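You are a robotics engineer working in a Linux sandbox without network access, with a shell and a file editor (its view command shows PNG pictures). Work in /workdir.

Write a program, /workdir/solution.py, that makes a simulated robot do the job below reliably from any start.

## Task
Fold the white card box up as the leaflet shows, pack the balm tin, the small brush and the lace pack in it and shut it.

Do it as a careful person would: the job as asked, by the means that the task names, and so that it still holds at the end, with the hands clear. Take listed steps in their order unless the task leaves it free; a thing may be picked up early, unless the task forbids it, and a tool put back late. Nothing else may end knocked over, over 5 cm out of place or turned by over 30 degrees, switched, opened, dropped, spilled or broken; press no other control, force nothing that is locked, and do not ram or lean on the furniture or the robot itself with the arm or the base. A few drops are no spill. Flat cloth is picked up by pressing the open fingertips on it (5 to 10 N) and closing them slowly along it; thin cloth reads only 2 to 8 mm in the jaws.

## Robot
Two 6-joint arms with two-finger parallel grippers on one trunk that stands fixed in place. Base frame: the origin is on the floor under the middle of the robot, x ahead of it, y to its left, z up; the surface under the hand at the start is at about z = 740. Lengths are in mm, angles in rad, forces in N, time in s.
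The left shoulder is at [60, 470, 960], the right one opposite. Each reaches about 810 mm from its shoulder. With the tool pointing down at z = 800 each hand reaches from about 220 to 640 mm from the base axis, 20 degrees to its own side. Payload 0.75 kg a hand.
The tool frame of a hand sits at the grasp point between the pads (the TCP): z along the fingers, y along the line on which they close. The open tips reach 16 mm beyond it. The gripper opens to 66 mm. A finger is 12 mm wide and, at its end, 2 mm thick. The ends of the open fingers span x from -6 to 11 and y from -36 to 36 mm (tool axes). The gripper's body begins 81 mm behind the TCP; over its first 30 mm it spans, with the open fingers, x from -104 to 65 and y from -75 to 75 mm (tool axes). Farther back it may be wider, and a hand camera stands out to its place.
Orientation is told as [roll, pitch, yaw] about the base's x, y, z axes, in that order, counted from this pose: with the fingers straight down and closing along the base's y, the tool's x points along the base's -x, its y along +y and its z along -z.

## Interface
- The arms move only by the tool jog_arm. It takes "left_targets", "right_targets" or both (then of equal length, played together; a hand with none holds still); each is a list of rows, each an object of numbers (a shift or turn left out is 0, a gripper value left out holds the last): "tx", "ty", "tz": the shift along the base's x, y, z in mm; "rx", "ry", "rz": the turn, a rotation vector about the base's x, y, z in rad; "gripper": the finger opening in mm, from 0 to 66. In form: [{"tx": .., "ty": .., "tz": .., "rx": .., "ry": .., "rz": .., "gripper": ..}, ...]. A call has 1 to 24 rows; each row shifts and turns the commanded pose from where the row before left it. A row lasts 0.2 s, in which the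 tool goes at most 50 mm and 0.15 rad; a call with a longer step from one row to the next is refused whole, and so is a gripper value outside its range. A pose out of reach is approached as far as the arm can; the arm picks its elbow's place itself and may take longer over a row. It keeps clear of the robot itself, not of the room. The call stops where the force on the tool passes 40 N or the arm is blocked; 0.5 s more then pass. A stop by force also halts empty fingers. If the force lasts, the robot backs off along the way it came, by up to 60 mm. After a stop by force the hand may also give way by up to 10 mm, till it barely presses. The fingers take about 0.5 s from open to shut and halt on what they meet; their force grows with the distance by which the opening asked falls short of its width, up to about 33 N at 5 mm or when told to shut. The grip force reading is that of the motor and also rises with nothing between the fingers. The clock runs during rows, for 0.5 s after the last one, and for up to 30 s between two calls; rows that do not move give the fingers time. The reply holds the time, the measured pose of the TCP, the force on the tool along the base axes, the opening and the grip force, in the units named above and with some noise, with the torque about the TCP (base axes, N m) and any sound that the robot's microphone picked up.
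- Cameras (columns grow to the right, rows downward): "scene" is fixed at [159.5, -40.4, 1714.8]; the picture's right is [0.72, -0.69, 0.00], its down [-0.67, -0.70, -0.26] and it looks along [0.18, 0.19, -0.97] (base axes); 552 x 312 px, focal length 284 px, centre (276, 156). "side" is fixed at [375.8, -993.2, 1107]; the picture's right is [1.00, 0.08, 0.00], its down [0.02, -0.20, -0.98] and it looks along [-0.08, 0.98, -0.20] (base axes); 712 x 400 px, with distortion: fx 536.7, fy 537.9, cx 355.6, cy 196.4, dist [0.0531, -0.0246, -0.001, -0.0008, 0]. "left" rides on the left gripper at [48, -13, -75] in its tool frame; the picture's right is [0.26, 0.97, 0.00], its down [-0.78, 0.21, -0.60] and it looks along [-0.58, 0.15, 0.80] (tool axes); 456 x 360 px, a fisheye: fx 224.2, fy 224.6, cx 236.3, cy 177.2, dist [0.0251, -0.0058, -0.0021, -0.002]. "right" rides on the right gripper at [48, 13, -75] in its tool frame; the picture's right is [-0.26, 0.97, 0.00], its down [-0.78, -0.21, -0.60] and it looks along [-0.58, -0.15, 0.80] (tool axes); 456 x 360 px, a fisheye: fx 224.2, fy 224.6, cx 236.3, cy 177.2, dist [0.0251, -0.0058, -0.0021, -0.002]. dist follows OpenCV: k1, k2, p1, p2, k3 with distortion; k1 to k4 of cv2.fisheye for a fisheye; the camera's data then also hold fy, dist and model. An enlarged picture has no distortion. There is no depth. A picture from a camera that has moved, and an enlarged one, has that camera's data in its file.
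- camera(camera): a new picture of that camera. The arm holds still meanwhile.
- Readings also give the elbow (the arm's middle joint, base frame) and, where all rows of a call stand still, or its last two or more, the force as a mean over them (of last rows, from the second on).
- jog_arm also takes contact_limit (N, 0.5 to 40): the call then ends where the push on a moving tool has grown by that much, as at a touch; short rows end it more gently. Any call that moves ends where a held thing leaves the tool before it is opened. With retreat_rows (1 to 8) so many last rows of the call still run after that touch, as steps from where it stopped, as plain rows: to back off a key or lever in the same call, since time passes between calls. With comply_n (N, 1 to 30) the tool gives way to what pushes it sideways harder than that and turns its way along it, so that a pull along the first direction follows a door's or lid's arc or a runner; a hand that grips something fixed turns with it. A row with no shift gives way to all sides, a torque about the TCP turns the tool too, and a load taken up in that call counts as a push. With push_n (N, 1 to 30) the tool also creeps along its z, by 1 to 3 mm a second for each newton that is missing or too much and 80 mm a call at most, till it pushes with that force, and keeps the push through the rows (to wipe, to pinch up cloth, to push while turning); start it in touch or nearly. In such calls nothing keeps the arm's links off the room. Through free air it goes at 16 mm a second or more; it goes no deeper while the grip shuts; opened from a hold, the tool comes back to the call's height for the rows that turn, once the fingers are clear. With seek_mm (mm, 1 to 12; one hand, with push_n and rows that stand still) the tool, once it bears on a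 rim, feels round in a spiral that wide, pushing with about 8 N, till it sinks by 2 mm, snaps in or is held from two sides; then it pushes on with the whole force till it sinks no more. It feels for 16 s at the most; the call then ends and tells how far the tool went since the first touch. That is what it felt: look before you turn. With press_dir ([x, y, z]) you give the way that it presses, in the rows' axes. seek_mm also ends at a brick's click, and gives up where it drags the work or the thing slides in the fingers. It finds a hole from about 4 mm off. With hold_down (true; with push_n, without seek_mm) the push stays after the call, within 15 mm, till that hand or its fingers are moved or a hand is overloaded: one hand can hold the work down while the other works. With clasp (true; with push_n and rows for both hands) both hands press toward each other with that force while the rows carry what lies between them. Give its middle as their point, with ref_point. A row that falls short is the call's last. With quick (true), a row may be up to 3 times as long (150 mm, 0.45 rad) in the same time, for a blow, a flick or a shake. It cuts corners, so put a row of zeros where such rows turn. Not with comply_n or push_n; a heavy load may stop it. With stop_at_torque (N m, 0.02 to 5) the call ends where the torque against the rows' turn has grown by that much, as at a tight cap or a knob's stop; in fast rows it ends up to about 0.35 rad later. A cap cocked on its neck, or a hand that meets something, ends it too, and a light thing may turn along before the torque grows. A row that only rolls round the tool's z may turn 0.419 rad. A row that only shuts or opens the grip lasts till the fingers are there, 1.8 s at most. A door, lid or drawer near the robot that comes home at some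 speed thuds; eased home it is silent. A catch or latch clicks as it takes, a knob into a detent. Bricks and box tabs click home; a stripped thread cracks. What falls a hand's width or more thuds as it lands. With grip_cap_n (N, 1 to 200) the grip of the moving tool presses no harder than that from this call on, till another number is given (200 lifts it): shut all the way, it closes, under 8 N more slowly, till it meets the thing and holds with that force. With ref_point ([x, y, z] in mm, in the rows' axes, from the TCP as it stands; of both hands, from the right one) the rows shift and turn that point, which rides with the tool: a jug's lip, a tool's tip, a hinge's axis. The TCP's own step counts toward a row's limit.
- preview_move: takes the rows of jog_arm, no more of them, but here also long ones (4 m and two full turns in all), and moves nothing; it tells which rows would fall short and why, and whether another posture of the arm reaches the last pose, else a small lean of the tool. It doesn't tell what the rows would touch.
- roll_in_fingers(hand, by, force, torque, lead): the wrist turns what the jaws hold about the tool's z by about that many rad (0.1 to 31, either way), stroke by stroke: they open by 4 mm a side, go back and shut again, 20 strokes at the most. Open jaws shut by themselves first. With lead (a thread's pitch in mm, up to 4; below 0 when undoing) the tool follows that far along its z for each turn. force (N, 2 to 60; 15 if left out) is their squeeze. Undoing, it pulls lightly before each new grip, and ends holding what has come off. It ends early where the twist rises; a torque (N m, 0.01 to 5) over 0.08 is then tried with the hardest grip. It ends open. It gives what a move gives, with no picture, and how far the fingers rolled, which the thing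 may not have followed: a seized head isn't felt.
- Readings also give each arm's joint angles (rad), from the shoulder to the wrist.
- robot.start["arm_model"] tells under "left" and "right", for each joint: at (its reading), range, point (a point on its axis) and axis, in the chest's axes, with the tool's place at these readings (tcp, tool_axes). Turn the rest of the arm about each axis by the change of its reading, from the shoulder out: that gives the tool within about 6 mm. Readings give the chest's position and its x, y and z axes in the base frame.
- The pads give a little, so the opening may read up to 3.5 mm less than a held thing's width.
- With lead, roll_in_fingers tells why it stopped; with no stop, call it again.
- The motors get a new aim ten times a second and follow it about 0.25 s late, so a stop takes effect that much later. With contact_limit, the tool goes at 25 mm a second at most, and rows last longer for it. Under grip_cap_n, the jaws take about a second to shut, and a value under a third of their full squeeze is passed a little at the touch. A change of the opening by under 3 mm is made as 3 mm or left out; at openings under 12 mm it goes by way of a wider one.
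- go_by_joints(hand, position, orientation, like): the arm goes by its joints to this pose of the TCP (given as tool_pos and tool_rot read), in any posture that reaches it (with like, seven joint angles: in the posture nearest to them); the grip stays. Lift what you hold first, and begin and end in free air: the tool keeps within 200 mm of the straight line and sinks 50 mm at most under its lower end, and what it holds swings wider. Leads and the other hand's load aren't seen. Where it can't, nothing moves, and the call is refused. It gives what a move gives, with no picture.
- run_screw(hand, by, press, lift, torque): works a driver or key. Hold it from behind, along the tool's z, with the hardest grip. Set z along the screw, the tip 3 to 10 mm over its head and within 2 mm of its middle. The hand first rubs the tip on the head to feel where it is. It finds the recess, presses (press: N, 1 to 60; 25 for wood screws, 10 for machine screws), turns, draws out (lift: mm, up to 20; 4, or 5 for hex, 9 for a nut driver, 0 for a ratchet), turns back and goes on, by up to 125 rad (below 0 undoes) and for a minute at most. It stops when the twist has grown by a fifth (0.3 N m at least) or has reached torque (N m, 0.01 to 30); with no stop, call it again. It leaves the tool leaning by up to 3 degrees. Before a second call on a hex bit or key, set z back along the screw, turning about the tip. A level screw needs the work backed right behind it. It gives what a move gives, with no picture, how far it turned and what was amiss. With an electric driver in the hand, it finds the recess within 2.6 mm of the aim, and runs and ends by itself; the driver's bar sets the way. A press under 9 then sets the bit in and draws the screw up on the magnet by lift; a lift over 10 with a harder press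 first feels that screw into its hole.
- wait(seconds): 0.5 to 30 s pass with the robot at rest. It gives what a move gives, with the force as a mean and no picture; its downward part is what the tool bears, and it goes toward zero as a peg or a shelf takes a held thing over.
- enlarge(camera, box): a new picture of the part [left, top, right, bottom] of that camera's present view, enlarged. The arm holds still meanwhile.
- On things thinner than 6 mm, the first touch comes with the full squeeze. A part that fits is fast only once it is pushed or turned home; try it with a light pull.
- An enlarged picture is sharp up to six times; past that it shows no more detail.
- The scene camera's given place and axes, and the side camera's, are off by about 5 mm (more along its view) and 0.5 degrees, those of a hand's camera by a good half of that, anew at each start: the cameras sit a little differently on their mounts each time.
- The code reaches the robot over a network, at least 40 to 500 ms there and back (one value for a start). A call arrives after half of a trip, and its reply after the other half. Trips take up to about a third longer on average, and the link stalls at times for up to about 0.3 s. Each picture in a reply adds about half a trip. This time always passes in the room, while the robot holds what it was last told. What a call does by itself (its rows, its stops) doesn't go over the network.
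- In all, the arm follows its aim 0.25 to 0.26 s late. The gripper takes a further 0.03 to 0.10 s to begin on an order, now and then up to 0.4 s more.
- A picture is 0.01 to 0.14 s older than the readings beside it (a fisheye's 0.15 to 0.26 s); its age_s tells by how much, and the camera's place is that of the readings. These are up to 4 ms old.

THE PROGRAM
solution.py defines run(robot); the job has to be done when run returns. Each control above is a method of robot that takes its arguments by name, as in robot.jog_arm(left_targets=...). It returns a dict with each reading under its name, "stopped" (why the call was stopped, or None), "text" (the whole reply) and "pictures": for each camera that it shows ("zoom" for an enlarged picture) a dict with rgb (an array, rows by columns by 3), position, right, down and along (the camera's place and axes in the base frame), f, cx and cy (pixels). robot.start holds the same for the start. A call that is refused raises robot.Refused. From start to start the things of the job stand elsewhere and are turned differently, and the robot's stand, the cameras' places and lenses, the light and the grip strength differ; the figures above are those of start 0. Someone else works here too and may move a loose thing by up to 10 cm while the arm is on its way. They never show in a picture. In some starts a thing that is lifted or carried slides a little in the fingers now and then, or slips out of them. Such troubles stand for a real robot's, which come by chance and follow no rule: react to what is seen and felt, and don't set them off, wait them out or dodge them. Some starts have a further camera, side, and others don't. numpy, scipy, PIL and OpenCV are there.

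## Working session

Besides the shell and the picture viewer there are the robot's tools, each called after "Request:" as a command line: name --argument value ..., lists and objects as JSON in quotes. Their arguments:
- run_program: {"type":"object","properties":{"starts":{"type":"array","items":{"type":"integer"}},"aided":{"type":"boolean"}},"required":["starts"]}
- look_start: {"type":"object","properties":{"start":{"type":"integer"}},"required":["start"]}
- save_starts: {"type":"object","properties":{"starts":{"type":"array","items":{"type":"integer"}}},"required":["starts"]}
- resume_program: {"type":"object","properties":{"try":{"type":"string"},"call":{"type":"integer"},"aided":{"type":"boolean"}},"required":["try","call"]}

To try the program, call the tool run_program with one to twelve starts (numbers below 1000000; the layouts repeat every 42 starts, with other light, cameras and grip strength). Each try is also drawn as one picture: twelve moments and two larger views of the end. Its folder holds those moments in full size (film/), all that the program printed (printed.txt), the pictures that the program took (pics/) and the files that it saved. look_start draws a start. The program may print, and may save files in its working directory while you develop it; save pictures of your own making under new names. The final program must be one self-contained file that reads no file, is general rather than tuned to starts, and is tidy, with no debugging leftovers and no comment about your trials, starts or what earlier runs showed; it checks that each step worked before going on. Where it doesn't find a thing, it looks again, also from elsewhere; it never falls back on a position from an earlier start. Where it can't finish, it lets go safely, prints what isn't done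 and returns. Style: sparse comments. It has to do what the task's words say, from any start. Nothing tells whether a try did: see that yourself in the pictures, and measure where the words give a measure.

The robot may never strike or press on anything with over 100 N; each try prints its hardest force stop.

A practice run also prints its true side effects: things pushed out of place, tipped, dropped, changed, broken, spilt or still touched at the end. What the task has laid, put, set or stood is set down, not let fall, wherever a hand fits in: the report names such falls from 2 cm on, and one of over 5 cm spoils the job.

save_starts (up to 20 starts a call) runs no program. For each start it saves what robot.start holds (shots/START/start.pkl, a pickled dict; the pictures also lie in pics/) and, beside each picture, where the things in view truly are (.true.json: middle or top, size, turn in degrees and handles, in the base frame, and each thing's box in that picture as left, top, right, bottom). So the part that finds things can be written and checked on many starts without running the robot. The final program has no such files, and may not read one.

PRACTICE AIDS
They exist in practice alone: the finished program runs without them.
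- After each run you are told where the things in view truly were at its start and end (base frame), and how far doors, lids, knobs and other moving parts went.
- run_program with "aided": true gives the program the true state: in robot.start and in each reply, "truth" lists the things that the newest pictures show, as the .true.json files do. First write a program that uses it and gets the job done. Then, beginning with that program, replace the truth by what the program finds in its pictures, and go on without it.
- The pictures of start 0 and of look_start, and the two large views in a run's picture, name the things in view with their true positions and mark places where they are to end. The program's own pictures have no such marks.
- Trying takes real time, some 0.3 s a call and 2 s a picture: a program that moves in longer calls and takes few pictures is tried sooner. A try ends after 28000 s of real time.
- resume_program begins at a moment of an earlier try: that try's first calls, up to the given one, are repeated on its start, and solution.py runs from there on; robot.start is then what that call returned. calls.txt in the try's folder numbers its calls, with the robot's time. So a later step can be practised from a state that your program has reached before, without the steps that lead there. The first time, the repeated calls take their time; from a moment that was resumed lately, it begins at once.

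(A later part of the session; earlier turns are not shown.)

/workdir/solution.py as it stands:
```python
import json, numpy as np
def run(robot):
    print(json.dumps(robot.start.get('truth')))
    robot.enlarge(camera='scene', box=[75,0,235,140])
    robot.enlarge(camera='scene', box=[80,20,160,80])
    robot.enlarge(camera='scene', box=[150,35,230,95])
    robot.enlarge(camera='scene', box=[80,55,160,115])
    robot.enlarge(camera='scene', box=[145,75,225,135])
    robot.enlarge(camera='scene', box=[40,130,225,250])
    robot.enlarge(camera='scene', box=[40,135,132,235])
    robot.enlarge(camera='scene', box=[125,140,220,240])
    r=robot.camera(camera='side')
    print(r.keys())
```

Request:
run_program --starts '[3]' --aided true

```text
start 3: the program ran to its end; ended at 6 s after 9 calls; force stops 0; side effects: none; picture: runs/003_start3/film.png
truly, at the start (base frame, mm): white card box middle [316.0, 292.0, 741.0], turned 9.0 degrees; balm tin middle [581.0, 108.0, 750.0], turned 166.0 degrees; white card box inside top [316.0, 294.0, 743.0], turned 9.0 degrees; small brush middle [306.0, -41.0, 750.0], turned -138.0 degrees; lace pack middle [473.0, 85.0, 749.0], turned -113.0 degrees; white card box back wall middle [302.0, 387.0, 741.0], turned to -0.0 degrees (shut 90.0, open 0.0); white card box right back ear middle [416.0, 404.0, 741.0], turned to 0.0 degrees (shut 90.0, open 0.0); white card box lid middle [288.0, 477.0, 741.0], turned to -0.0 degrees (shut 90.0, open 0.0); white card box right lid wing middle [392.0, 496.0, 741.0], turned to 0.0 degrees (shut 90.0, open 0.0); white card box right side middle [431.0, 310.0, 741.0], turned to 0.0 degrees (shut 90.0, open 0.0); white card box left back ear middle [187.0, 369.0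, 741.0], turned to 0.0 degrees (shut 90.0, open 0.0); box leaflet middle [638.0, 381.0, 873.0], turned -93.0 degrees; white card box lid flap middle [275.0, 563.0, 741.0], turned to 0.0 degrees (shut 90.0, open 0.0); white card box left lid wing middle [183.0, 464.0, 741.0], turned to 0.0 degrees (shut 90.0, open 0.0); white card box left side middle [201.0, 275.0, 741.0], turned to 0.0 degrees (shut 90.0, open 0.0); white card box front wall middle [331.0, 197.0, 741.0], turned to -0.0 degrees (shut 90.0, open 0.0)
truly, at the end (base frame, mm): white card box middle [316.0, 292.0, 741.0], turned 9.0 degrees; balm tin middle [581.0, 108.0, 750.0], turned 166.0 degrees; white card box inside top [316.0, 294.0, 743.0], turned 9.0 degrees; small brush middle [306.0, -41.0, 750.0], turned -138.0 degrees; lace pack middle [473.0, 85.0, 749.0], turned -113.0 degrees; white card box back wall middle [302.0, 387.0, 741.0], turned to -0.0 degrees (shut 90.0, open 0.0); white card box right back ear middle [416.0, 404.0, 741.0], turned to 0.0 degrees (shut 90.0, open 0.0); white card box lid middle [288.0, 477.0, 741.0], turned to -0.0 degrees (shut 90.0, open 0.0); white card box right lid wing middle [392.0, 496.0, 741.0], turned to 0.0 degrees (shut 90.0, open 0.0); white card box right side middle [431.0, 310.0, 741.0], turned to 0.0 degrees (shut 90.0, open 0.0); white card box left back ear middle [187.0, 369.0, 741.0], turned to 0.0 degrees (shut 90.0, open 0.0); box leaflet middle [638.0, 381.0, 873.0], turned -93.0 degrees; white card box lid flap middle [275.0, 563.0, 741.0], turned to 0.0 degrees (shut 90.0, open 0.0); white card box left lid wing middle [183.0, 464.0, 741.0], turned to 0.0 degrees (shut 90.0, open 0.0); white card box left side middle [201.0, 275.0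, 741.0], turned to 0.0 degrees (shut 90.0, open 0.0); white card box front wall middle [331.0, 197.0, 741.0], turned to -0.0 degrees (shut 90.0, open 0.0)
truly, parts that move: white card box back wall turns from 90 (shut) to 0 (open) degrees: -0 at the start, -0 to -0 on the way, -0 at the end; white card box right back ear turns from 90 (shut) to 0 (open) degrees: 0 at the start, 0 to 0 on the way, 0 at the end; white card box lid turns from 90 (shut) to 0 (open) degrees: -0 at the start, -0 to -0 on the way, -0 at the end; white card box right lid wing turns from 90 (shut) to 0 (open) degrees: 0 at the start, 0 to 0 on the way, 0 at the end; white card box right side turns from 90 (shut) to 0 (open) degrees: 0 at the start, 0 to 0 on the way, 0 at the end; white card box left back ear turns from 90 (shut) to 0 (open) degrees: 0 at the start, 0 to 0 on the way, 0 at the end; white card box lid flap turns from 90 (shut) to 0 (open) degrees: 0 at the start, 0 to 0 on the way, 0 at the end; white card box left lid wing turns from 90 (shut) to 0 (open) degrees: 0 at the start, 0 to 0 on the way, 0 at the end
50.0], "size": [100.0, 32.0, 20.0], "yaw": -138.0, "tilt": 0, "foot_top_z": [740.0, 760.0]}, {"name": "lace pack", "centre": [473.0, 85.0, 749.0], "size": [85.0, 36.0, 19.0], "yaw": -113.0, "tilt": 0, "foot_top_z": [740.0, 759.0]}, {"name": "white card box back wall", "centre": [302.0, 387.0, 741.0], "moves": "turns", "axis": [0.99, 0.15, 0.0], "pivot": [305.0, 363.0, 741.0], "now": -0.0, "shut_open": [90.0, 0.0]}, {"name": "white card box right back ear", "centre": [416.0, 404.0, 741.0], "handles": [[409.0, 424.0, 741.0]], "moves": "turns", "axis": [0.99, 0.15, 0.0], "pivot": [421.0, 377.0, 741.0], "now": 0.0, "shut_open": [90.0, 0.0]}, {"name": "white card box lid",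 "centre": [288.0, 477.0, 741.0], "moves": "turns", "axis": [0.99, 0.15, 0.0], "pivot": [298.0, 411.0, 741.0], "now": -0.0, "shut_open": [90.0, 0.0]}, {"name": "white card box right lid wing", "centre": [392.0, 496.0, 741.0], "handles": [[404.0, 510.0, 741.0]], "moves": "turns", "axis": [0.15, -0.99, 0.0], "pivot": [374.0, 491.0, 741.0], "now": 0.0, "shut_open": [90.0, 0.0]}, {"name": "white card box right side", "centre": [431.0, 310.0, 741.0], "moves": "turns", "axis": [0.15, -0.99, 0.0], "pivot": [407.0, 306.0, 741.0], "now": 0.0, "shut_open": [90.0, 0.0]}, {"name": "white card box left back ear", "centre": [187.0, 369.0, 741.0], "handles": [[194.0, 391.0, 741.0]], "moves": "turns", "axis": [0.99, 0.15, 0.0], "pivot": [190.0, 342.0, 741.0], "now": 0.0, "shut_open": [90.0, 0.0]}, {"name": "box leaflet", "centre": [638.0, 381.0, 873.0], "size": [420.0, 193.0, 265.0], "yaw": -93.0, "tilt": 0, "foot_top_z": [740.0, 1005.0]}, {"name": "white card box lid flap", "centre": [275.0, 563.0, 741.0], "handles": [[273.0, 575.0, 741.0]], "moves": "turns", "axis": [0.99, 0.15, 0.0], "pivot": [278.0, 543.0, 741.0], "now": 0.0, "shut_open": [90.0, 0.0]}, {"name": "white card box left lid wing", "centre": [183.0, 464.0, 741.0], "handles": [[167.0, 473.0, 741.0]], "moves": "turns", "axis": [-0.15, 0.99, 0.0], "pivot": [202.0, 464.0, 741.0], "now": 0.0, "shut_open": [90.0, 0.0]}, {"name": "white card box left side", "centre": [201.0, 275.0, 741.0], "moves": "turns", "axis": [-0.15, 0.99, 0.0], "pivot": [226.0, 278.0, 741.0], "now": 0.0, "shut_open": [90.0, 0.0]}, {"name": "white card box front wall", "centre": [331.0, 197.0, 741.0], "moves": "turns", "axis": [-0.99, -0.15, 0.0], "pivot": [327.0, 221.0, 741.0], "now": -0.0, "shut_open": [90.0, 0.0]}]
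dict_keys(['stopped', 'text', 'taken', 'truth', 'pictures'])
```

```bash
cd /workdir; ls -R runs/003_start3; cat runs/003_start3/calls.txt; cat runs/003_start3/pics/001*.json; python3 -c "
import cv2,glob
for f in sorted(glob.glob('runs/003_start3/pics/*.png')): print(f,cv2.imread(f).shape)"
```

```text
runs/003_start3:
calls.txt
film
film.png
pics
printed.txt
solution.py

runs/003_start3/film:
00_0s.png
01_0s.png
02_0s.png
03_5s.png
04_5s.png
05_5s.png
06_5s.png
07_5s.png
08_5s.png
09_6s.png
10_6s.png
11_6s.png

runs/003_start3/pics:
000_left.json
000_left.png
000_right.json
000_right.png
000_scene.json
000_scene.png
000_side.json
000_side.png
001_zoom.json
001_zoom.png
002_zoom.json
002_zoom.png
003_zoom.json
003_zoom.png
004_zoom.json
004_zoom.png
005_zoom.json
005_zoom.png
006_zoom.json
006_zoom.png
007_zoom.json
007_zoom.png
008_zoom.json
008_zoom.png
009_side.json
009_side.png
1 0.3 s enlarge
2 0.9 s enlarge
3 1.6 s enlarge
4 2.2 s enlarge
5 2.8 s enlarge
6 3.5 s enlarge
7 4.1 s enlarge
8 4.7 s enlarge
9 5.4 s camera
{"position": [-40.3, -191.5, 1910.7], "right": [0.2563, -0.9666, 0.0], "down": [-0.8669, -0.2299, -0.4422], "along": [0.4275, 0.1134, -0.8969], "f": 955.2, "cx": 545.7, "cy": 347.7, "age_s": 0.056}runs/003_start3/pics/000_left.png (360, 456, 3)
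runs/003_start3/pics/000_right.png (360, 456, 3)
runs/003_start3/pics/000_scene.png (312, 552, 3)
runs/003_start3/pics/000_side.png (400, 712, 3)
runs/003_start3/pics/001_zoom.png (312, 552, 3)
runs/003_start3/pics/002_zoom.png (312, 552, 3)
runs/003_start3/pics/003_zoom.png (312, 552, 3)
runs/003_start3/pics/004_zoom.png (312, 552, 3)
runs/003_start3/pics/005_zoom.png (312, 552, 3)
runs/003_start3/pics/006_zoom.png (312, 552, 3)
runs/003_start3/pics/007_zoom.png (312, 552, 3)
runs/003_start3/pics/008_zoom.png (312, 552, 3)
runs/003_start3/pics/009_side.png (400, 712, 3)
```

```bash
cd /workdir; python3 -c "
import cv2,numpy as np
R=lambda i:cv2.resize(cv2.imread(f'runs/003_start3/pics/00{i}_zoom.png'),None,fx=1.6,fy=1.6,interpolation=cv2.INTER_CUBIC)
cv2.imwrite('/tmp/a.png',np.vstack([np.hstack([R(2),R(3)]),np.hstack([R(4),R(5)])]))
cv2.imwrite('/tmp/b.png',np.vstack([np.hstack([R(1),R(6)]),np.hstack([R(7),R(8)])]))
"
```

```text
(no output)
```

View /tmp/a.png

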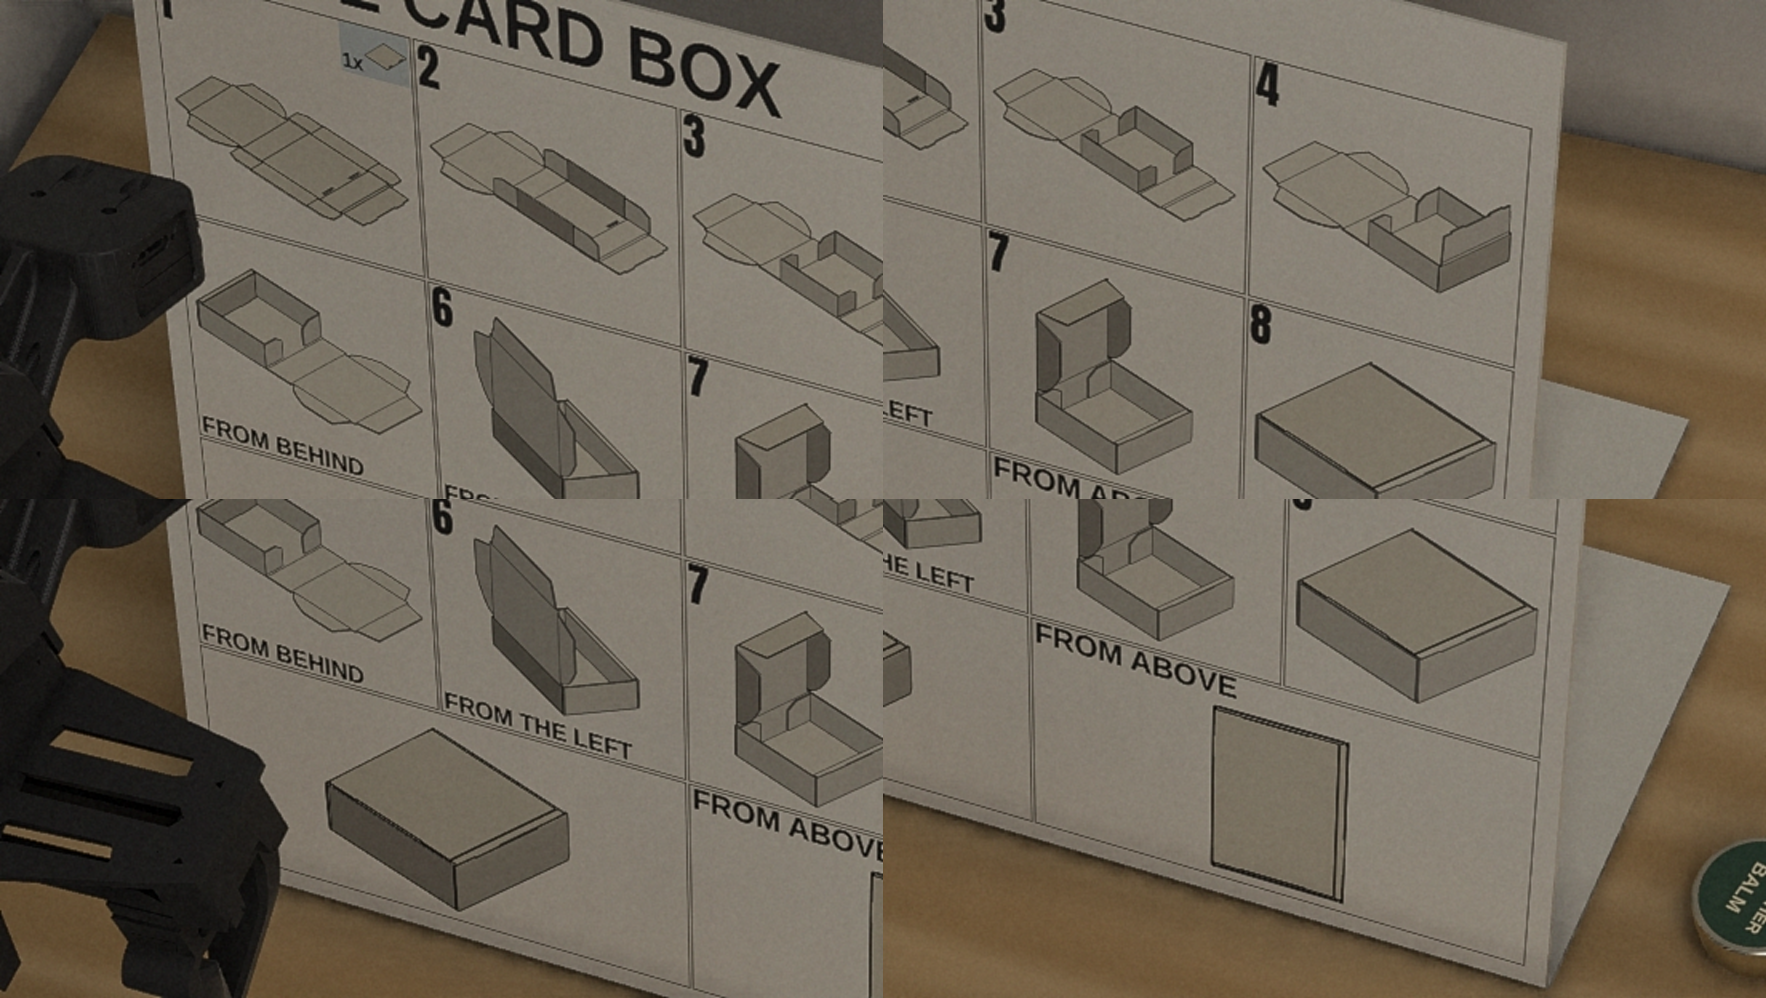

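View /tmp/b.png

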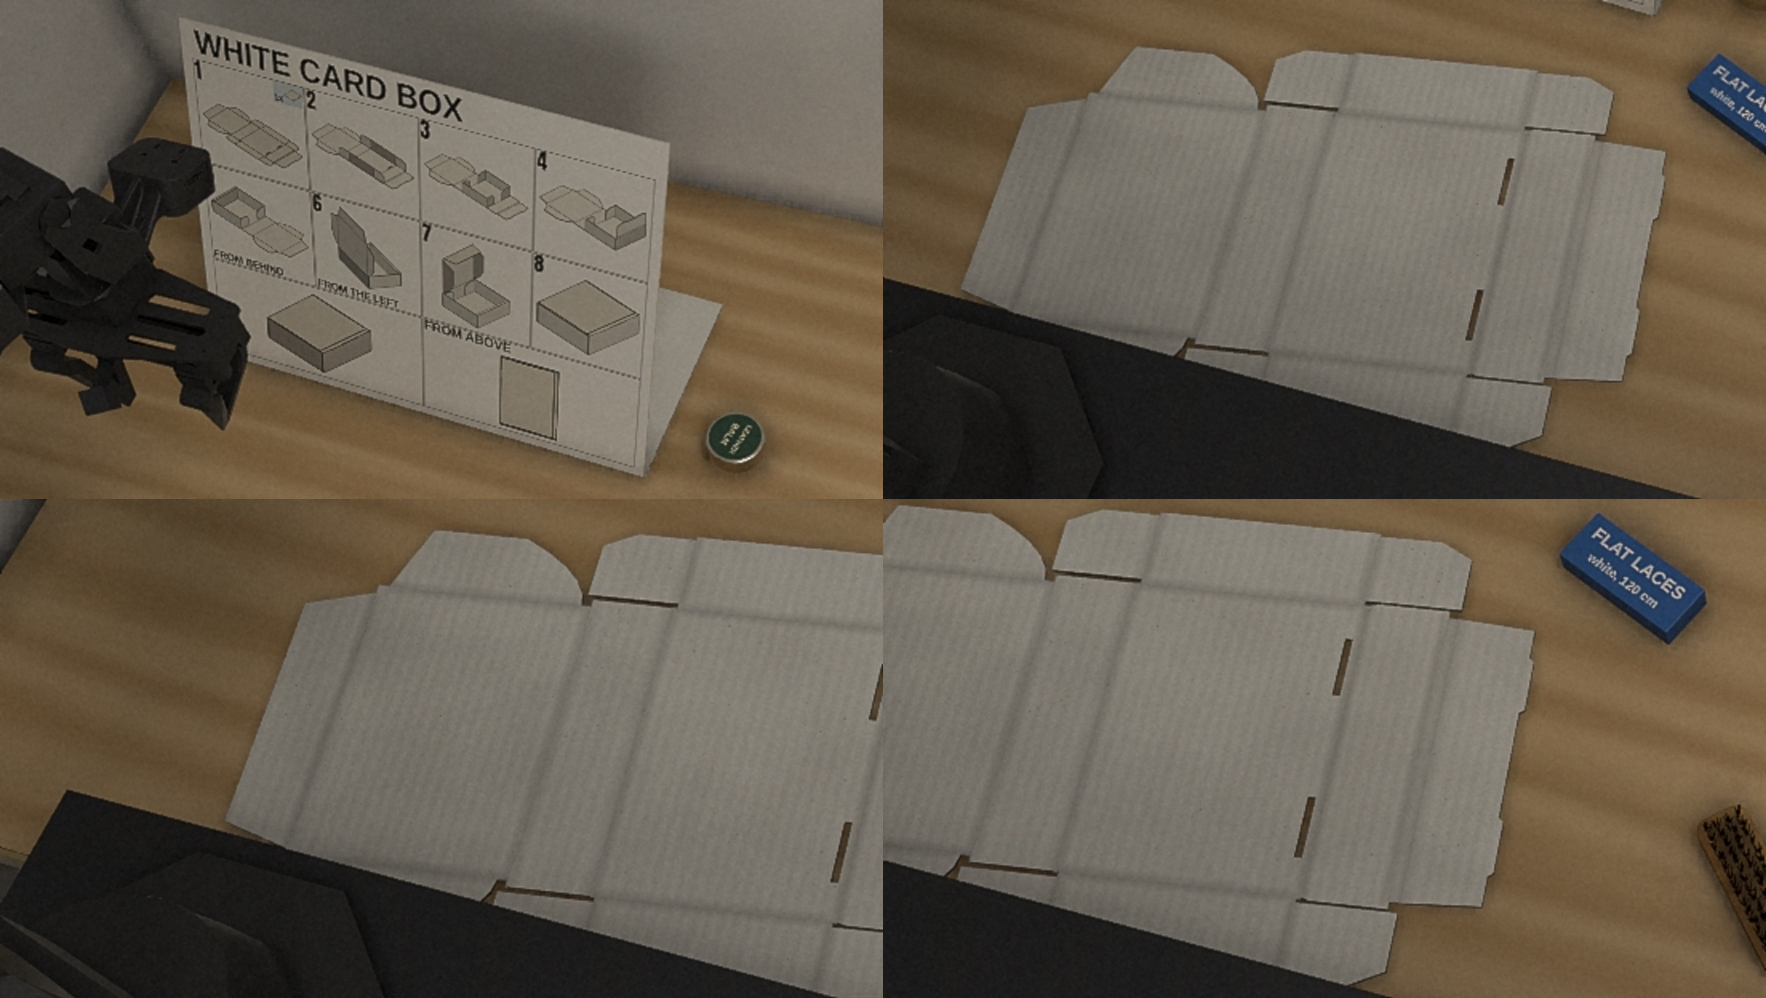

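```bash
cd /workdir; cat > geo.py <<'E'
import json,glob,pickle,numpy as np,collections
D=collections.defaultdict(list)
for i in range(40):
    T={}
    for f in glob.glob(f'shots/{i}/pics/*.true.json'):
        for t in json.load(open(f))['things']: T[t['name']]=t
    b=T['white card box']; a=np.radians(b['yaw']); c=np.array(b['centre'])
    R=np.array([[np.cos(a),np.sin(a),0],[-np.sin(a),np.cos(a),0],[0,0,1]])
    for n,t in T.items():
        if n.startswith('white card box '):
            for k in ['centre','pivot','top']:
                if k in t: D[n,k].append(R@(np.array(t[k])-c))
            if 'handles' in t: D[n,'handle'].append(R@(np.array(t['handles'][0])-c))
            if 'axis' in t: D[n,'axis'].append(R@np.array(t['axis'])); D[n,'so'].append(t['shut_open']); D[n,'now'].append([t['now']])
for k in sorted(D): print(k,len(D[k]),np.round(np.mean(D[k],0),1),np.round(np.std(D[k],0),1))
N=set()
for i in range(40):
    for f in glob.glob(f'shots/{i}/pics/*.true.json'):
        for t in json.load(open(f))['things']:
            if t['name'] not in N: N.add(t['name']); print(i,t['name'],t.get('centre'),t.get('size'))
E
python3 geo.py
```

```text
('white card box back wall', 'axis') 36 [1. 0. 0.] [0. 0. 0.]
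('white card box back wall', 'centre') 36 [ 0.  96.3  0. ] [0.6 0.5 0. ]
('white card box back wall', 'now') 36 [0.] [0.]
('white card box back wall', 'pivot') 36 [-0.1 71.6  0. ] [0.4 0.4 0. ]
('white card box back wall', 'so') 36 [90.  0.] [0. 0.]
('white card box front wall', 'axis') 35 [-1.  0.  0.] [0. 0. 0.]
('white card box front wall', 'centre') 35 [  0.1 -96.3   0. ] [0.5 0.4 0. ]
('white card box front wall', 'now') 35 [0.] [0.]
('white card box front wall', 'pivot') 35 [  0.  -71.6   0. ] [0.5 0.4 0. ]
('white card box front wall', 'so') 35 [90.  0.] [0. 0.]
('white card box inner wall', 'axis') 31 [-1.  0.  0.] [0. 0. 0.]
('white card box inner wall', 'centre') 31 [  -0.2 -151.6    0. ] [0.9 0.4 0. ]
('white card box inner wall', 'handle') 31 [  -0.2 -167.8    0. ] [0.9 0.4 0. ]
('white card box inner wall', 'now') 31 [0.] [0.]
('white card box inner wall', 'pivot') 31 [-1.000e-01 -1.274e+02  0.000e+00] [0.8 0.5 0. ]
('white card box inner wall', 'so') 31 [90.  0.] [0. 0.]
('white card box inside', 'top') 40 [-0.1  1.6  2. ] [0.4 0.5 0. ]
('white card box left back ear', 'axis') 38 [ 1. -0.  0.] [0. 0. 0.]
('white card box left back ear', 'centre') 38 [-115.9   95.8    0. ] [0.5 0.7 0. ]
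('white card box left back ear', 'handle') 38 [-106.1  116.6    0. ] [0.8 0.8 0. ]
('white card box left back ear', 'now') 38 [0.] [0.]
('white card box left back ear', 'pivot') 38 [-116.8   68.1    0. ] [0.5 0.7 0. ]
('white card box left back ear', 'so') 38 [90.  0.] [0. 0.]
('white card box left front ear', 'axis') 28 [-1. -0.  0.] [0. 0. 0.]
('white card box left front ear', 'centre') 28 [-116.   -97.6    0. ] [0.6 0.6 0. ]
('white card box left front ear', 'handle') 28 [-106.  -120.3    0. ] [0.6 0.7 0. ]
('white card box left front ear', 'now') 28 [0.] [0.]
('white card box left front ear', 'pivot') 28 [-116.7  -68.3    0. ] [0.3 0.8 0. ]
('white card box left front ear', 'so') 28 [90.  0.] [0. 0.]
('white card box left lid wing', 'axis') 21 [-0.  1.  0.] [0. 0. 0.]
('white card box left lid wing', 'centre') 21 [-105.5  190.2    0. ] [0.9 0.6 0. ]
('white card box left lid wing', 'handle') 21 [-120.1  201.6    0. ] [0.9 0.7 0. ]
('white card box left lid wing', 'now') 21 [0.] [0.]
('white card box left lid wing', 'pivot') 21 [-87.1 187.1   0. ] [0.8 0.6 0. ]
('white card box left lid wing', 'so') 21 [90.  0.] [0. 0.]
('white card box left side', 'axis') 38 [0. 1. 0.] [0. 0. 0.]
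('white card box left side', 'centre') 38 [-116.1    0.     0. ] [0.3 0.8 0. ]
('white card box left side', 'now') 38 [0.] [0.]
('white card box left side', 'pivot') 38 [-91.5  -0.    0. ] [0.3 0.7 0. ]
('white card box left side', 'so') 38 [90.  0.] [0. 0.]
('white card box lid', 'axis') 24 [ 1. -0.  0.] [0. 0. 0.]
('white card box lid', 'centre') 24 [ -0.  187.2   0. ] [0.7 0.4 0. ]
('white card box lid', 'now') 24 [0.] [0.]
('white card box lid', 'pivot') 24 [1.000e-01 1.206e+02 0.000e+00] [0.6 0.4 0. ]
('white card box lid', 'so') 24 [90.  0.] [0. 0.]
('white card box lid flap', 'axis') 5 [1. 0. 0.] [0. 0. 0.]
('white card box lid flap', 'centre') 5 [ -0.3 273.7   0. ] [1.3 0.3 0. ]
('white card box lid flap', 'handle') 5 [ -0.3 286.5   0. ] [1.3 0.4 0. ]
('white card box lid flap', 'now') 5 [0.] [0.]
('white card box lid flap', 'pivot') 5 [ -0.3 253.6   0. ] [1.3 0.3 0. ]
('white card box lid flap', 'so') 5 [90.  0.] [0. 0.]
('white card box right back ear', 'axis') 23 [ 1. -0.  0.] [0. 0. 0.]
('white card box right back ear', 'centre') 23 [116.   95.7   0. ] [0.6 0.7 0. ]
('white card box right back ear', 'handle') 23 [111.7 116.7   0. ] [0.7 0.7 0. ]
('white card box right back ear', 'now') 23 [0.] [0.]
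('white card box right back ear', 'pivot') 23 [116.8  68.3   0. ] [0.5 0.6 0. ]
('white card box right back ear', 'so') 23 [90.  0.] [0. 0.]
('white card box right front ear', 'axis') 20 [-1. -0.  0.] [0. 0. 0.]
('white card box right front ear', 'centre') 20 [115.9 -97.4   0. ] [0.4 0.8 0. ]
('white card box right front ear', 'handle') 20 [ 111.8 -120.     0. ] [0.6 0.6 0. ]
('white card box right front ear', 'now') 20 [0.] [0.]
('white card box right front ear', 'pivot') 20 [116.7 -68.1   0. ] [0.5 0.6 0. ]
('white card box right front ear', 'so') 20 [90.  0.] [0. 0.]
('white card box right lid wing', 'axis') 11 [-0. -1.  0.] [0. 0. 0.]
('white card box right lid wing', 'centre') 11 [105.6 190.    0. ] [1.1 0.4 0. ]
('white card box right lid wing', 'handle') 11 [120.1 201.6   0. ] [1.1 0.6 0. ]
('white card box right lid wing', 'now') 11 [0.] [0.]
('white card box right lid wing', 'pivot') 11 [ 87.  187.3   0. ] [1.  0.6 0. ]
('white card box right lid wing', 'so') 11 [90.  0.] [0. 0.]
('white card box right side', 'axis') 31 [ 0. -1.  0.] [0. 0. 0.]
('white card box right side', 'centre') 31 [116.1  -0.    0. ] [0.4 0.6 0. ]
('white card box right side', 'now') 31 [0.] [0.]
('white card box right side', 'pivot') 31 [91.6  0.1  0. ] [0.4 0.5 0. ]
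('white card box right side', 'so') 31 [90.  0.] [0. 0.]
('white card box wall top', 'axis') 31 [-1.  0.  0.] [0. 0. 0.]
('white card box wall top', 'centre') 31 [  -0.  -124.1    0. ] [0.8 0.5 0. ]
('white card box wall top', 'now') 31 [0.] [0.]
('white card box wall top', 'pivot') 31 [-1.000e-01 -1.205e+02  0.000e+00] [0.7 0.4 0. ]
('white card box wall top', 'so') 31 [90.  0.] [0. 0.]
0 white card box [341.0, 210.0, 741.0] [183.0, 143.0, 3.0]
0 balm tin [292.0, -71.0, 750.0] [52.0, 52.0, 20.0]
0 white card box inside None [156.0, 106.0]
0 small brush [418.0, -101.0, 750.0] [100.0, 32.0, 20.0]
0 lace pack [518.0, 9.0, 749.0] [85.0, 36.0, 19.0]
0 white card box back wall [379.0, 298.0, 741.0] None
0 white card box lid [414.0, 382.0, 741.0] None
0 white card box right lid wing [513.0, 343.0, 741.0] None
0 white card box right back ear [485.0, 252.0, 741.0] None
0 white card box lid flap [448.0, 462.0, 741.0] None
0 box leaflet [677.0, 257.0, 873.0] [420.0, 193.0, 265.0]
0 white card box left lid wing [319.0, 426.0, 741.0] None
0 white card box right side [447.0, 164.0, 741.0] None
0 white card box left back ear [272.0, 344.0, 741.0] None
0 white card box inner wall [281.0, 71.0, 741.0] None
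0 white card box left side [234.0, 256.0, 741.0] None
1 blue cream dauber [320.0, -185.0, 769.0] [26.0, 26.0, 58.0]
1 black cream dauber [395.0, -185.0, 769.0] [26.0, 26.0, 58.0]
1 white cream dauber [470.0, -185.0, 769.0] [26.0, 26.0, 58.0]
1 white card box wall top [391.0, 154.0, 741.0] None
1 brown cream jar [320.0, -255.0, 760.0] [33.0, 33.0, 40.0]
1 white cream jar [395.0, -255.0, 760.0] [33.0, 33.0, 40.0]
2 white card box front wall [325.0, 52.0, 741.0] None
2 white card box right front ear [438.0, 25.0, 741.0] None
4 white card box left front ear [413.0, 218.0, 741.0] None
10 black cream jar [470.0, -355.0, 760.0] [33.0, 33.0, 40.0]
10 brown cream dauber [545.0, -285.0, 769.0] [26.0, 26.0, 58.0]
```

```bash
cd /workdir; python3 -c "
import pickle,numpy as np,cv2
ims=[]
for i in [0,3,4,7,9,13]:
    s=pickle.load(open(f'shots/{i}/start.pkl','rb'))
    ims.append(s['pictures']['side']['rgb'])
    print(s['pictures']['side']['position'], s['left_tool_pos'], s['right_tool_pos'],s['left_tool_rot'],s['right_tool_rot'])
M=np.vstack([np.hstack(ims[r*2:r*2+2]) for r in range(3)])
cv2.imwrite('/tmp/m.png',M[:,:,::-1])
for i in range(40):
    s=pickle.load(open(f'shots/{i}/start.pkl','rb'))
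    print(i,s['pictures']['side']['position'], s['left_tool_pos'], s['right_tool_pos'],s['chest position'], s['pictures']['left']['f'],s['pictures']['scene']['f'])
"

```

```text
[ 375.8 -993.2 1107. ] [431.2, 320.6, 1012.6] [283.3, -51.1, 1060.4] [0.007, 0.014, -0.002] [-0.012, 0.009, 0.005]
[  45.2 -950.9 1333.3] [355.1, 394.8, 1055.9] [402.1, -586.6, 993.3] [0.004, 0.012, -0.001] [0.009, 0.026, -0.004]
[  733.5 -1017.4  1076.3] [343.6, 280.9, 1014.8] [391.4, -611.8, 936.3] [0.009, 0.011, -0.002] [0.012, 0.024, -0.002]
[-312.3 -334.7 1199.8] [328.4, 129.4, 1017.4] [275.0, -86.9, 1054.9] [0.012, 0.009, -0.005] [-0.014, 0.008, 0.002]
[  706.  -1012.8  1291.7] [402.9, 285.0, 997.7] [375.0, -644.8, 937.1] [0.007, 0.012, -0.002] [0.014, 0.025, -0.003]
[ 326.7 -704.5 1085.4] [362.9, 206.9, 1046.9] [342.2, -85.0, 1021.3] [0.009, 0.012, -0.002] [-0.014, 0.011, 0.003]
0 [ 375.8 -993.2 1107. ] [431.2, 320.6, 1012.6] [283.3, -51.1, 1060.4] [0.0, 0.1, 960.1] 224.2 283.9
1 [ 396.9 -559.1 1131.4] [406.1, 402.8, 1053.5] [349.9, -42.3, 1009.2] [0.0, -0.1, 960.0] 224.2 310.0
2 [ 636.2 -632.6 1172.9] [386.5, 156.9, 982.2] [324.0, -139.6, 1056.0] [-0.1, 0.2, 960.0] 224.2 377.2
3 [  45.2 -950.9 1333.3] [355.1, 394.8, 1055.9] [402.1, -586.6, 993.3] [0.1, -0.1, 959.9] 224.2 428.6
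4 [  733.5 -1017.4  1076.3] [343.6, 280.9, 1014.8] [391.4, -611.8, 936.3] [-0.0, -0.1, 959.9] 224.2 428.6
5 [ 245.7 -566.3 1270.9] [428.0, 284.0, 984.5] [346.8, -60.1, 1007.3] [0.1, 0.0, 960.1] 224.2 292.8
6 [ 315.  -619.4 1213.4] [468.3, 336.2, 1009.3] [349.3, -49.7, 1015.0] [0.1, -0.1, 960.1] 224.2 309.7
7 [-312.3 -334.7 1199.8] [328.4, 129.4, 1017.4] [275.0, -86.9, 1054.9] [0.1, -0.0, 959.9] 224.2 333.9
8 [ 244.2 -602.2 1253. ] [364.6, 203.4, 1041.2] [278.5, -75.3, 1053.5] [-0.0, 0.1, 960.0] 224.2 337.6
9 [  706.  -1012.8  1291.7] [402.9, 285.0, 997.7] [375.0, -644.8, 937.1] [0.2, -0.2, 960.1] 224.2 422.5
10 [ 738.  -658.4 1120.1] [329.0, 129.2, 1032.9] [364.4, -202.8, 986.8] [-0.0, -0.1, 959.9] 224.2 288.8
11 [ 226.5 -668.9 1259.7] [382.9, 164.8, 976.8] [270.1, -101.5, 1062.5] [-0.1, -0.0, 960.0] 224.2 355.6
12 [ 126.7 -674.6 1084. ] [380.5, 331.7, 978.2] [350.1, -43.9, 965.0] [0.0, -0.0, 960.0] 224.2 428.6
13 [ 326.7 -704.5 1085.4] [362.9, 206.9, 1046.9] [342.2, -85.0, 1021.3] [-0.1, 0.0, 960.0] 224.2 414.8
14 [ 693.7 -536.2 1054.2] [387.8, 329.1, 969.7] [352.1, -8.2, 980.8] [-0.1, 0.0, 959.8] 224.2 376.9
15 [ 261.2 -610.4 1179.4] [377.3, 178.0, 971.4] [341.4, -87.4, 1029.3] [0.1, -0.0, 959.9] 224.2 303.2
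16 [ 103.7 -913.2 1228.5] [356.2, 218.0, 1057.1] [351.2, -27.0, 974.4] [-0.1, -0.1, 959.9] 224.2 427.8
17 [ 166.4 -552.  1260.9] [306.6, 176.0, 1067.4] [284.0, -47.6, 1028.2] [-0.2, 0.1, 960.0] 224.2 275.2
18 [ 231.  -726.2 1058.6] [439.0, 324.1, 993.2] [274.5, -89.4, 1052.3] [-0.0, -0.1, 960.1] 224.2 362.9
19 [ 684.9 -553.4 1172.8] [345.4, 312.6, 1074.8] [288.4, -8.5, 1054.2] [-0.1, 0.1, 960.0] 224.2 342.5
20 [ 591.9 -526.7 1244.2] [462.1, 362.7, 1010.3] [288.3, -3.3, 943.9] [-0.0, 0.1, 959.9] 224.2 358.5
21 [ 151.9 -660.9 1049.7] [374.5, 183.6, 977.0] [283.2, -56.1, 1071.0] [-0.0, -0.1, 960.0] 224.2 315.0
22 [  585.3 -1053.9  1134.8] [457.4, 343.1, 991.4] [285.3, -39.8, 1049.5] [-0.0, 0.0, 959.9] 224.2 400.2
23 [ 367.8 -548.2 1251.8] [364.4, 203.0, 1038.2] [282.7, -56.0, 1060.2] [-0.1, 0.0, 960.0] 224.2 416.2
24 [ 223.1 -658.5 1143. ] [379.6, 173.6, 976.4] [336.0, -105.1, 986.7] [0.0, -0.0, 960.0] 224.2 325.2
25 [-275.1 -430.1 1248.5] [323.6, 265.1, 1072.6] [337.4, -99.2, 979.2] [0.1, 0.1, 960.0] 224.2 374.1
26 [-155.  -358.8 1153.9] [382.8, 283.9, 1053.3] [349.0, -44.9, 984.8] [-0.0, -0.1, 960.1] 224.2 425.7
27 [-216.  -452.4 1257. ] [345.5, 235.1, 1065.2] [334.4, -110.9, 1023.4] [0.0, -0.0, 960.0] 224.2 428.6
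28 [-190.7 -414.4 1082.4] [370.5, 249.8, 970.5] [329.7, -125.1, 995.2] [-0.3, -0.0, 960.0] 224.2 428.6
29 [ 243.6 -614.5 1180.6] [359.6, 211.8, 1048.1] [280.6, -65.3, 1046.3] [-0.2, -0.0, 960.1] 224.2 384.3
30 [-219.1 -349.5 1259.5] [393.4, 248.6, 985.1] [333.5, -113.3, 975.8] [0.0, -0.0, 960.0] 224.2 428.6
31 [ -99.  -476.2 1205.9] [382.9, 293.1, 1020.4] [287.8, -15.0, 1007.8] [-0.1, 0.1, 960.1] 224.2 428.6
32 [  427.7 -1011.2  1139.9] [469.1, 323.1, 999.0] [336.5, -104.5, 1044.5] [-0.2, -0.1, 960.0] 224.2 428.6
33 [ 108.4 -518.7 1220.2] [381.3, 366.6, 969.8] [286.8, -30.5, 1060.8] [-0.0, 0.1, 960.0] 224.2 367.2
34 [ 359.7 -582.9 1201.5] [418.7, 252.5, 1006.0] [339.5, -93.3, 1019.8] [-0.0, -0.2, 960.2] 224.2 343.0
35 [ 324.2 -665.1 1164.3] [315.5, 315.2, 1064.1] [349.0, -48.5, 1031.3] [-0.1, -0.0, 960.0] 224.2 312.0
36 [ 433.8 -993.  1090.7] [420.4, 270.4, 1035.9] [283.1, -54.1, 1042.0] [-0.1, -0.0, 959.9] 224.2 348.0
37 [-230.4 -353.4 1158.7] [452.4, 286.6, 980.4] [331.5, -119.9, 981.4] [-0.1, -0.0, 960.0] 224.2 349.8
38 [ 133.9 -656.7 1169.7] [364.3, 204.2, 1010.8] [280.1, -68.0, 1048.7] [-0.2, 0.1, 960.0] 224.2 428.6
39 [ -90.4 -451.2 1154.3] [345.6, 233.8, 990.1] [351.5, -28.5, 1032.7] [0.1, -0.1, 960.0] 224.2 425.4
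```

View /tmp/m.png

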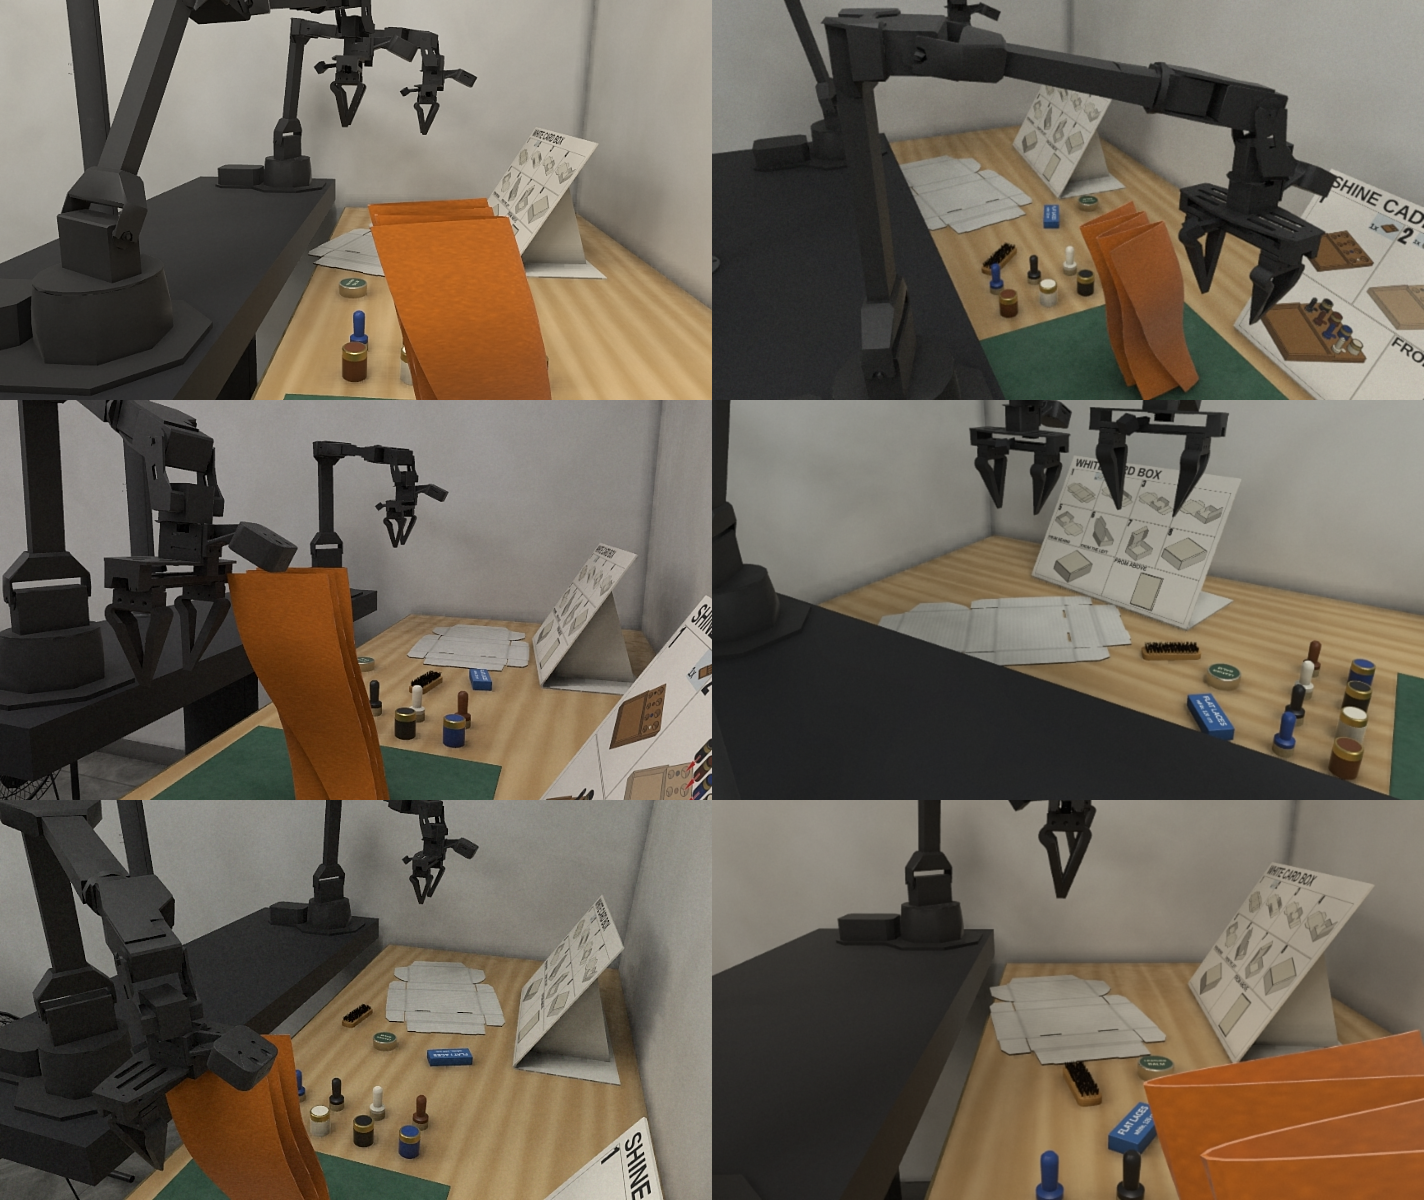

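```bash
mkdir -p /workdir/dev && cd /workdir/dev && pip list 2>/dev/null | head -40; cat > base0.py <<'E'
import json, pickle, time
import numpy as np, cv2
from scipy.spatial.transform import Rotation as Rot
np.set_printoptions(precision=2, suppress=True, linewidth=200)
R0 = np.diag([-1.0, 1.0, -1.0])
def rv(v): return Rot.from_rotvec(v).as_matrix()
def logr(R): return Rot.from_matrix(R).as_rotvec()
def rpy(r): return Rot.from_euler('xyz', r).as_matrix() @ R0
LOG=[]
class Bot:
    def __init__(s, robot):
        s.r=robot; s.last=dict(robot.start)
    def upd(s, rep, tag=''):
        s.last.update({k:v for k,v in rep.items() if k!='pictures'})
        LOG.append((tag,rep)); return rep
    def pose(s,h): return np.array(s.last[h+'_tool_pos']), rpy(s.last[h+'_tool_rot'])
    def rows(s,dp,dr,g=None,v=40,w=0.14):
        n=max(1,int(np.ceil(max(np.linalg.norm(dp)/v,np.linalg.norm(dr)/w))))
        row=dict(zip(['tx','ty','tz','rx','ry','rz'],[float(x)/n for x in [*dp,*dr]]))
        if g is not None: row['gripper']=g
        return [dict(row) for _ in range(n)]
    def jog(s,h,rows,**k):
        for i in range(0,len(rows),24):
            rep=s.upd(s.r.jog_arm(**{h+'_targets':rows[i:i+24]},**k),'jog')
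        return rep
    def goto(s,h,p,R,g=None,it=1,**k):
        for i in range(it):
            p0,Rr=s.pose(h)
            rep=s.jog(h,s.rows(np.array(p)-p0,logr(R@Rr.T),g),**k)
            p1,R1=s.pose(h)
            print(h,'t',rep['t'],'err',p1-p,np.degrees(logr(R1@R.T)),'F',rep[h+'_ft_force'],rep['stopped'])
        return rep
    def cam(s,c,tag=''):
        rep=s.r.camera(camera=c); LOG.append(('cam '+tag,dict(s.last,**rep))); return rep
    def zoom(s,c,box,tag=''):
        rep=s.r.enlarge(camera=c,box=box); LOG.append(('zoom '+c+' '+tag,dict(s.last,**rep))); return rep
def save(): pickle.dump(LOG,open('log.pkl','wb'))
def Rz(a): return rv([0,0,np.radians(a)])
def Ry(a): return rv([0,np.radians(a),0])
def Rx(a): return rv([np.radians(a),0,0])
E
cat > e1.py <<'E'
def run(robot):
    b=Bot(robot); LOG.append(('start',robot.start))
    T={t['name']:t for t in robot.start['truth']}
    c=np.array(T['white card box']['centre']); yaw=T['white card box']['yaw']
    B=lambda x,y,z: c+Rz(yaw)@np.array([x,y,z])
    t0=time.time()
    r=b.jog('left',[{}]); print(r['text']); print(r.keys(), time.time()-t0)
    b.jog('left',[{}]); print(b.pose('left')[0])
    print(robot.preview_move(right_targets=[{'tx':0,'ty':900,'tz':-150}])['text'])
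    b.goto('left',B(-60,40,180),R0,it=3); b.cam('left'); 
    b.goto('left',B(-40,40,140),Ry(25)@R0,it=3); b.cam('left')
    for box in ([0,0,228,180],[228,0,456,180],[0,180,228,360],[228,180,456,360],[114,90,342,270]): b.zoom('left',box)
    for (x,y,z,yw,g) in [(-60,-80,100,0,66),(-60,160,100,0,66),(40,-80,60,0,0),(40,160,60,0,0),(0,-150,40,90,0),(0,-150,40,-90,30),(0,0,100,-90,66),(0,0,100,90,66),(-80,0,30,0,0)]:
        b.goto('left',B(x,y,z),Rz(yw)@R0,g=g,it=2); b.cam('left')
    b.cam('scene'); b.cam('side')
    b.goto('left',[300,350,1000],R0)
    b.cam('scene')
    save()
E
cat base0.py e1.py > ../solution.py
```

```text
(no output)
```

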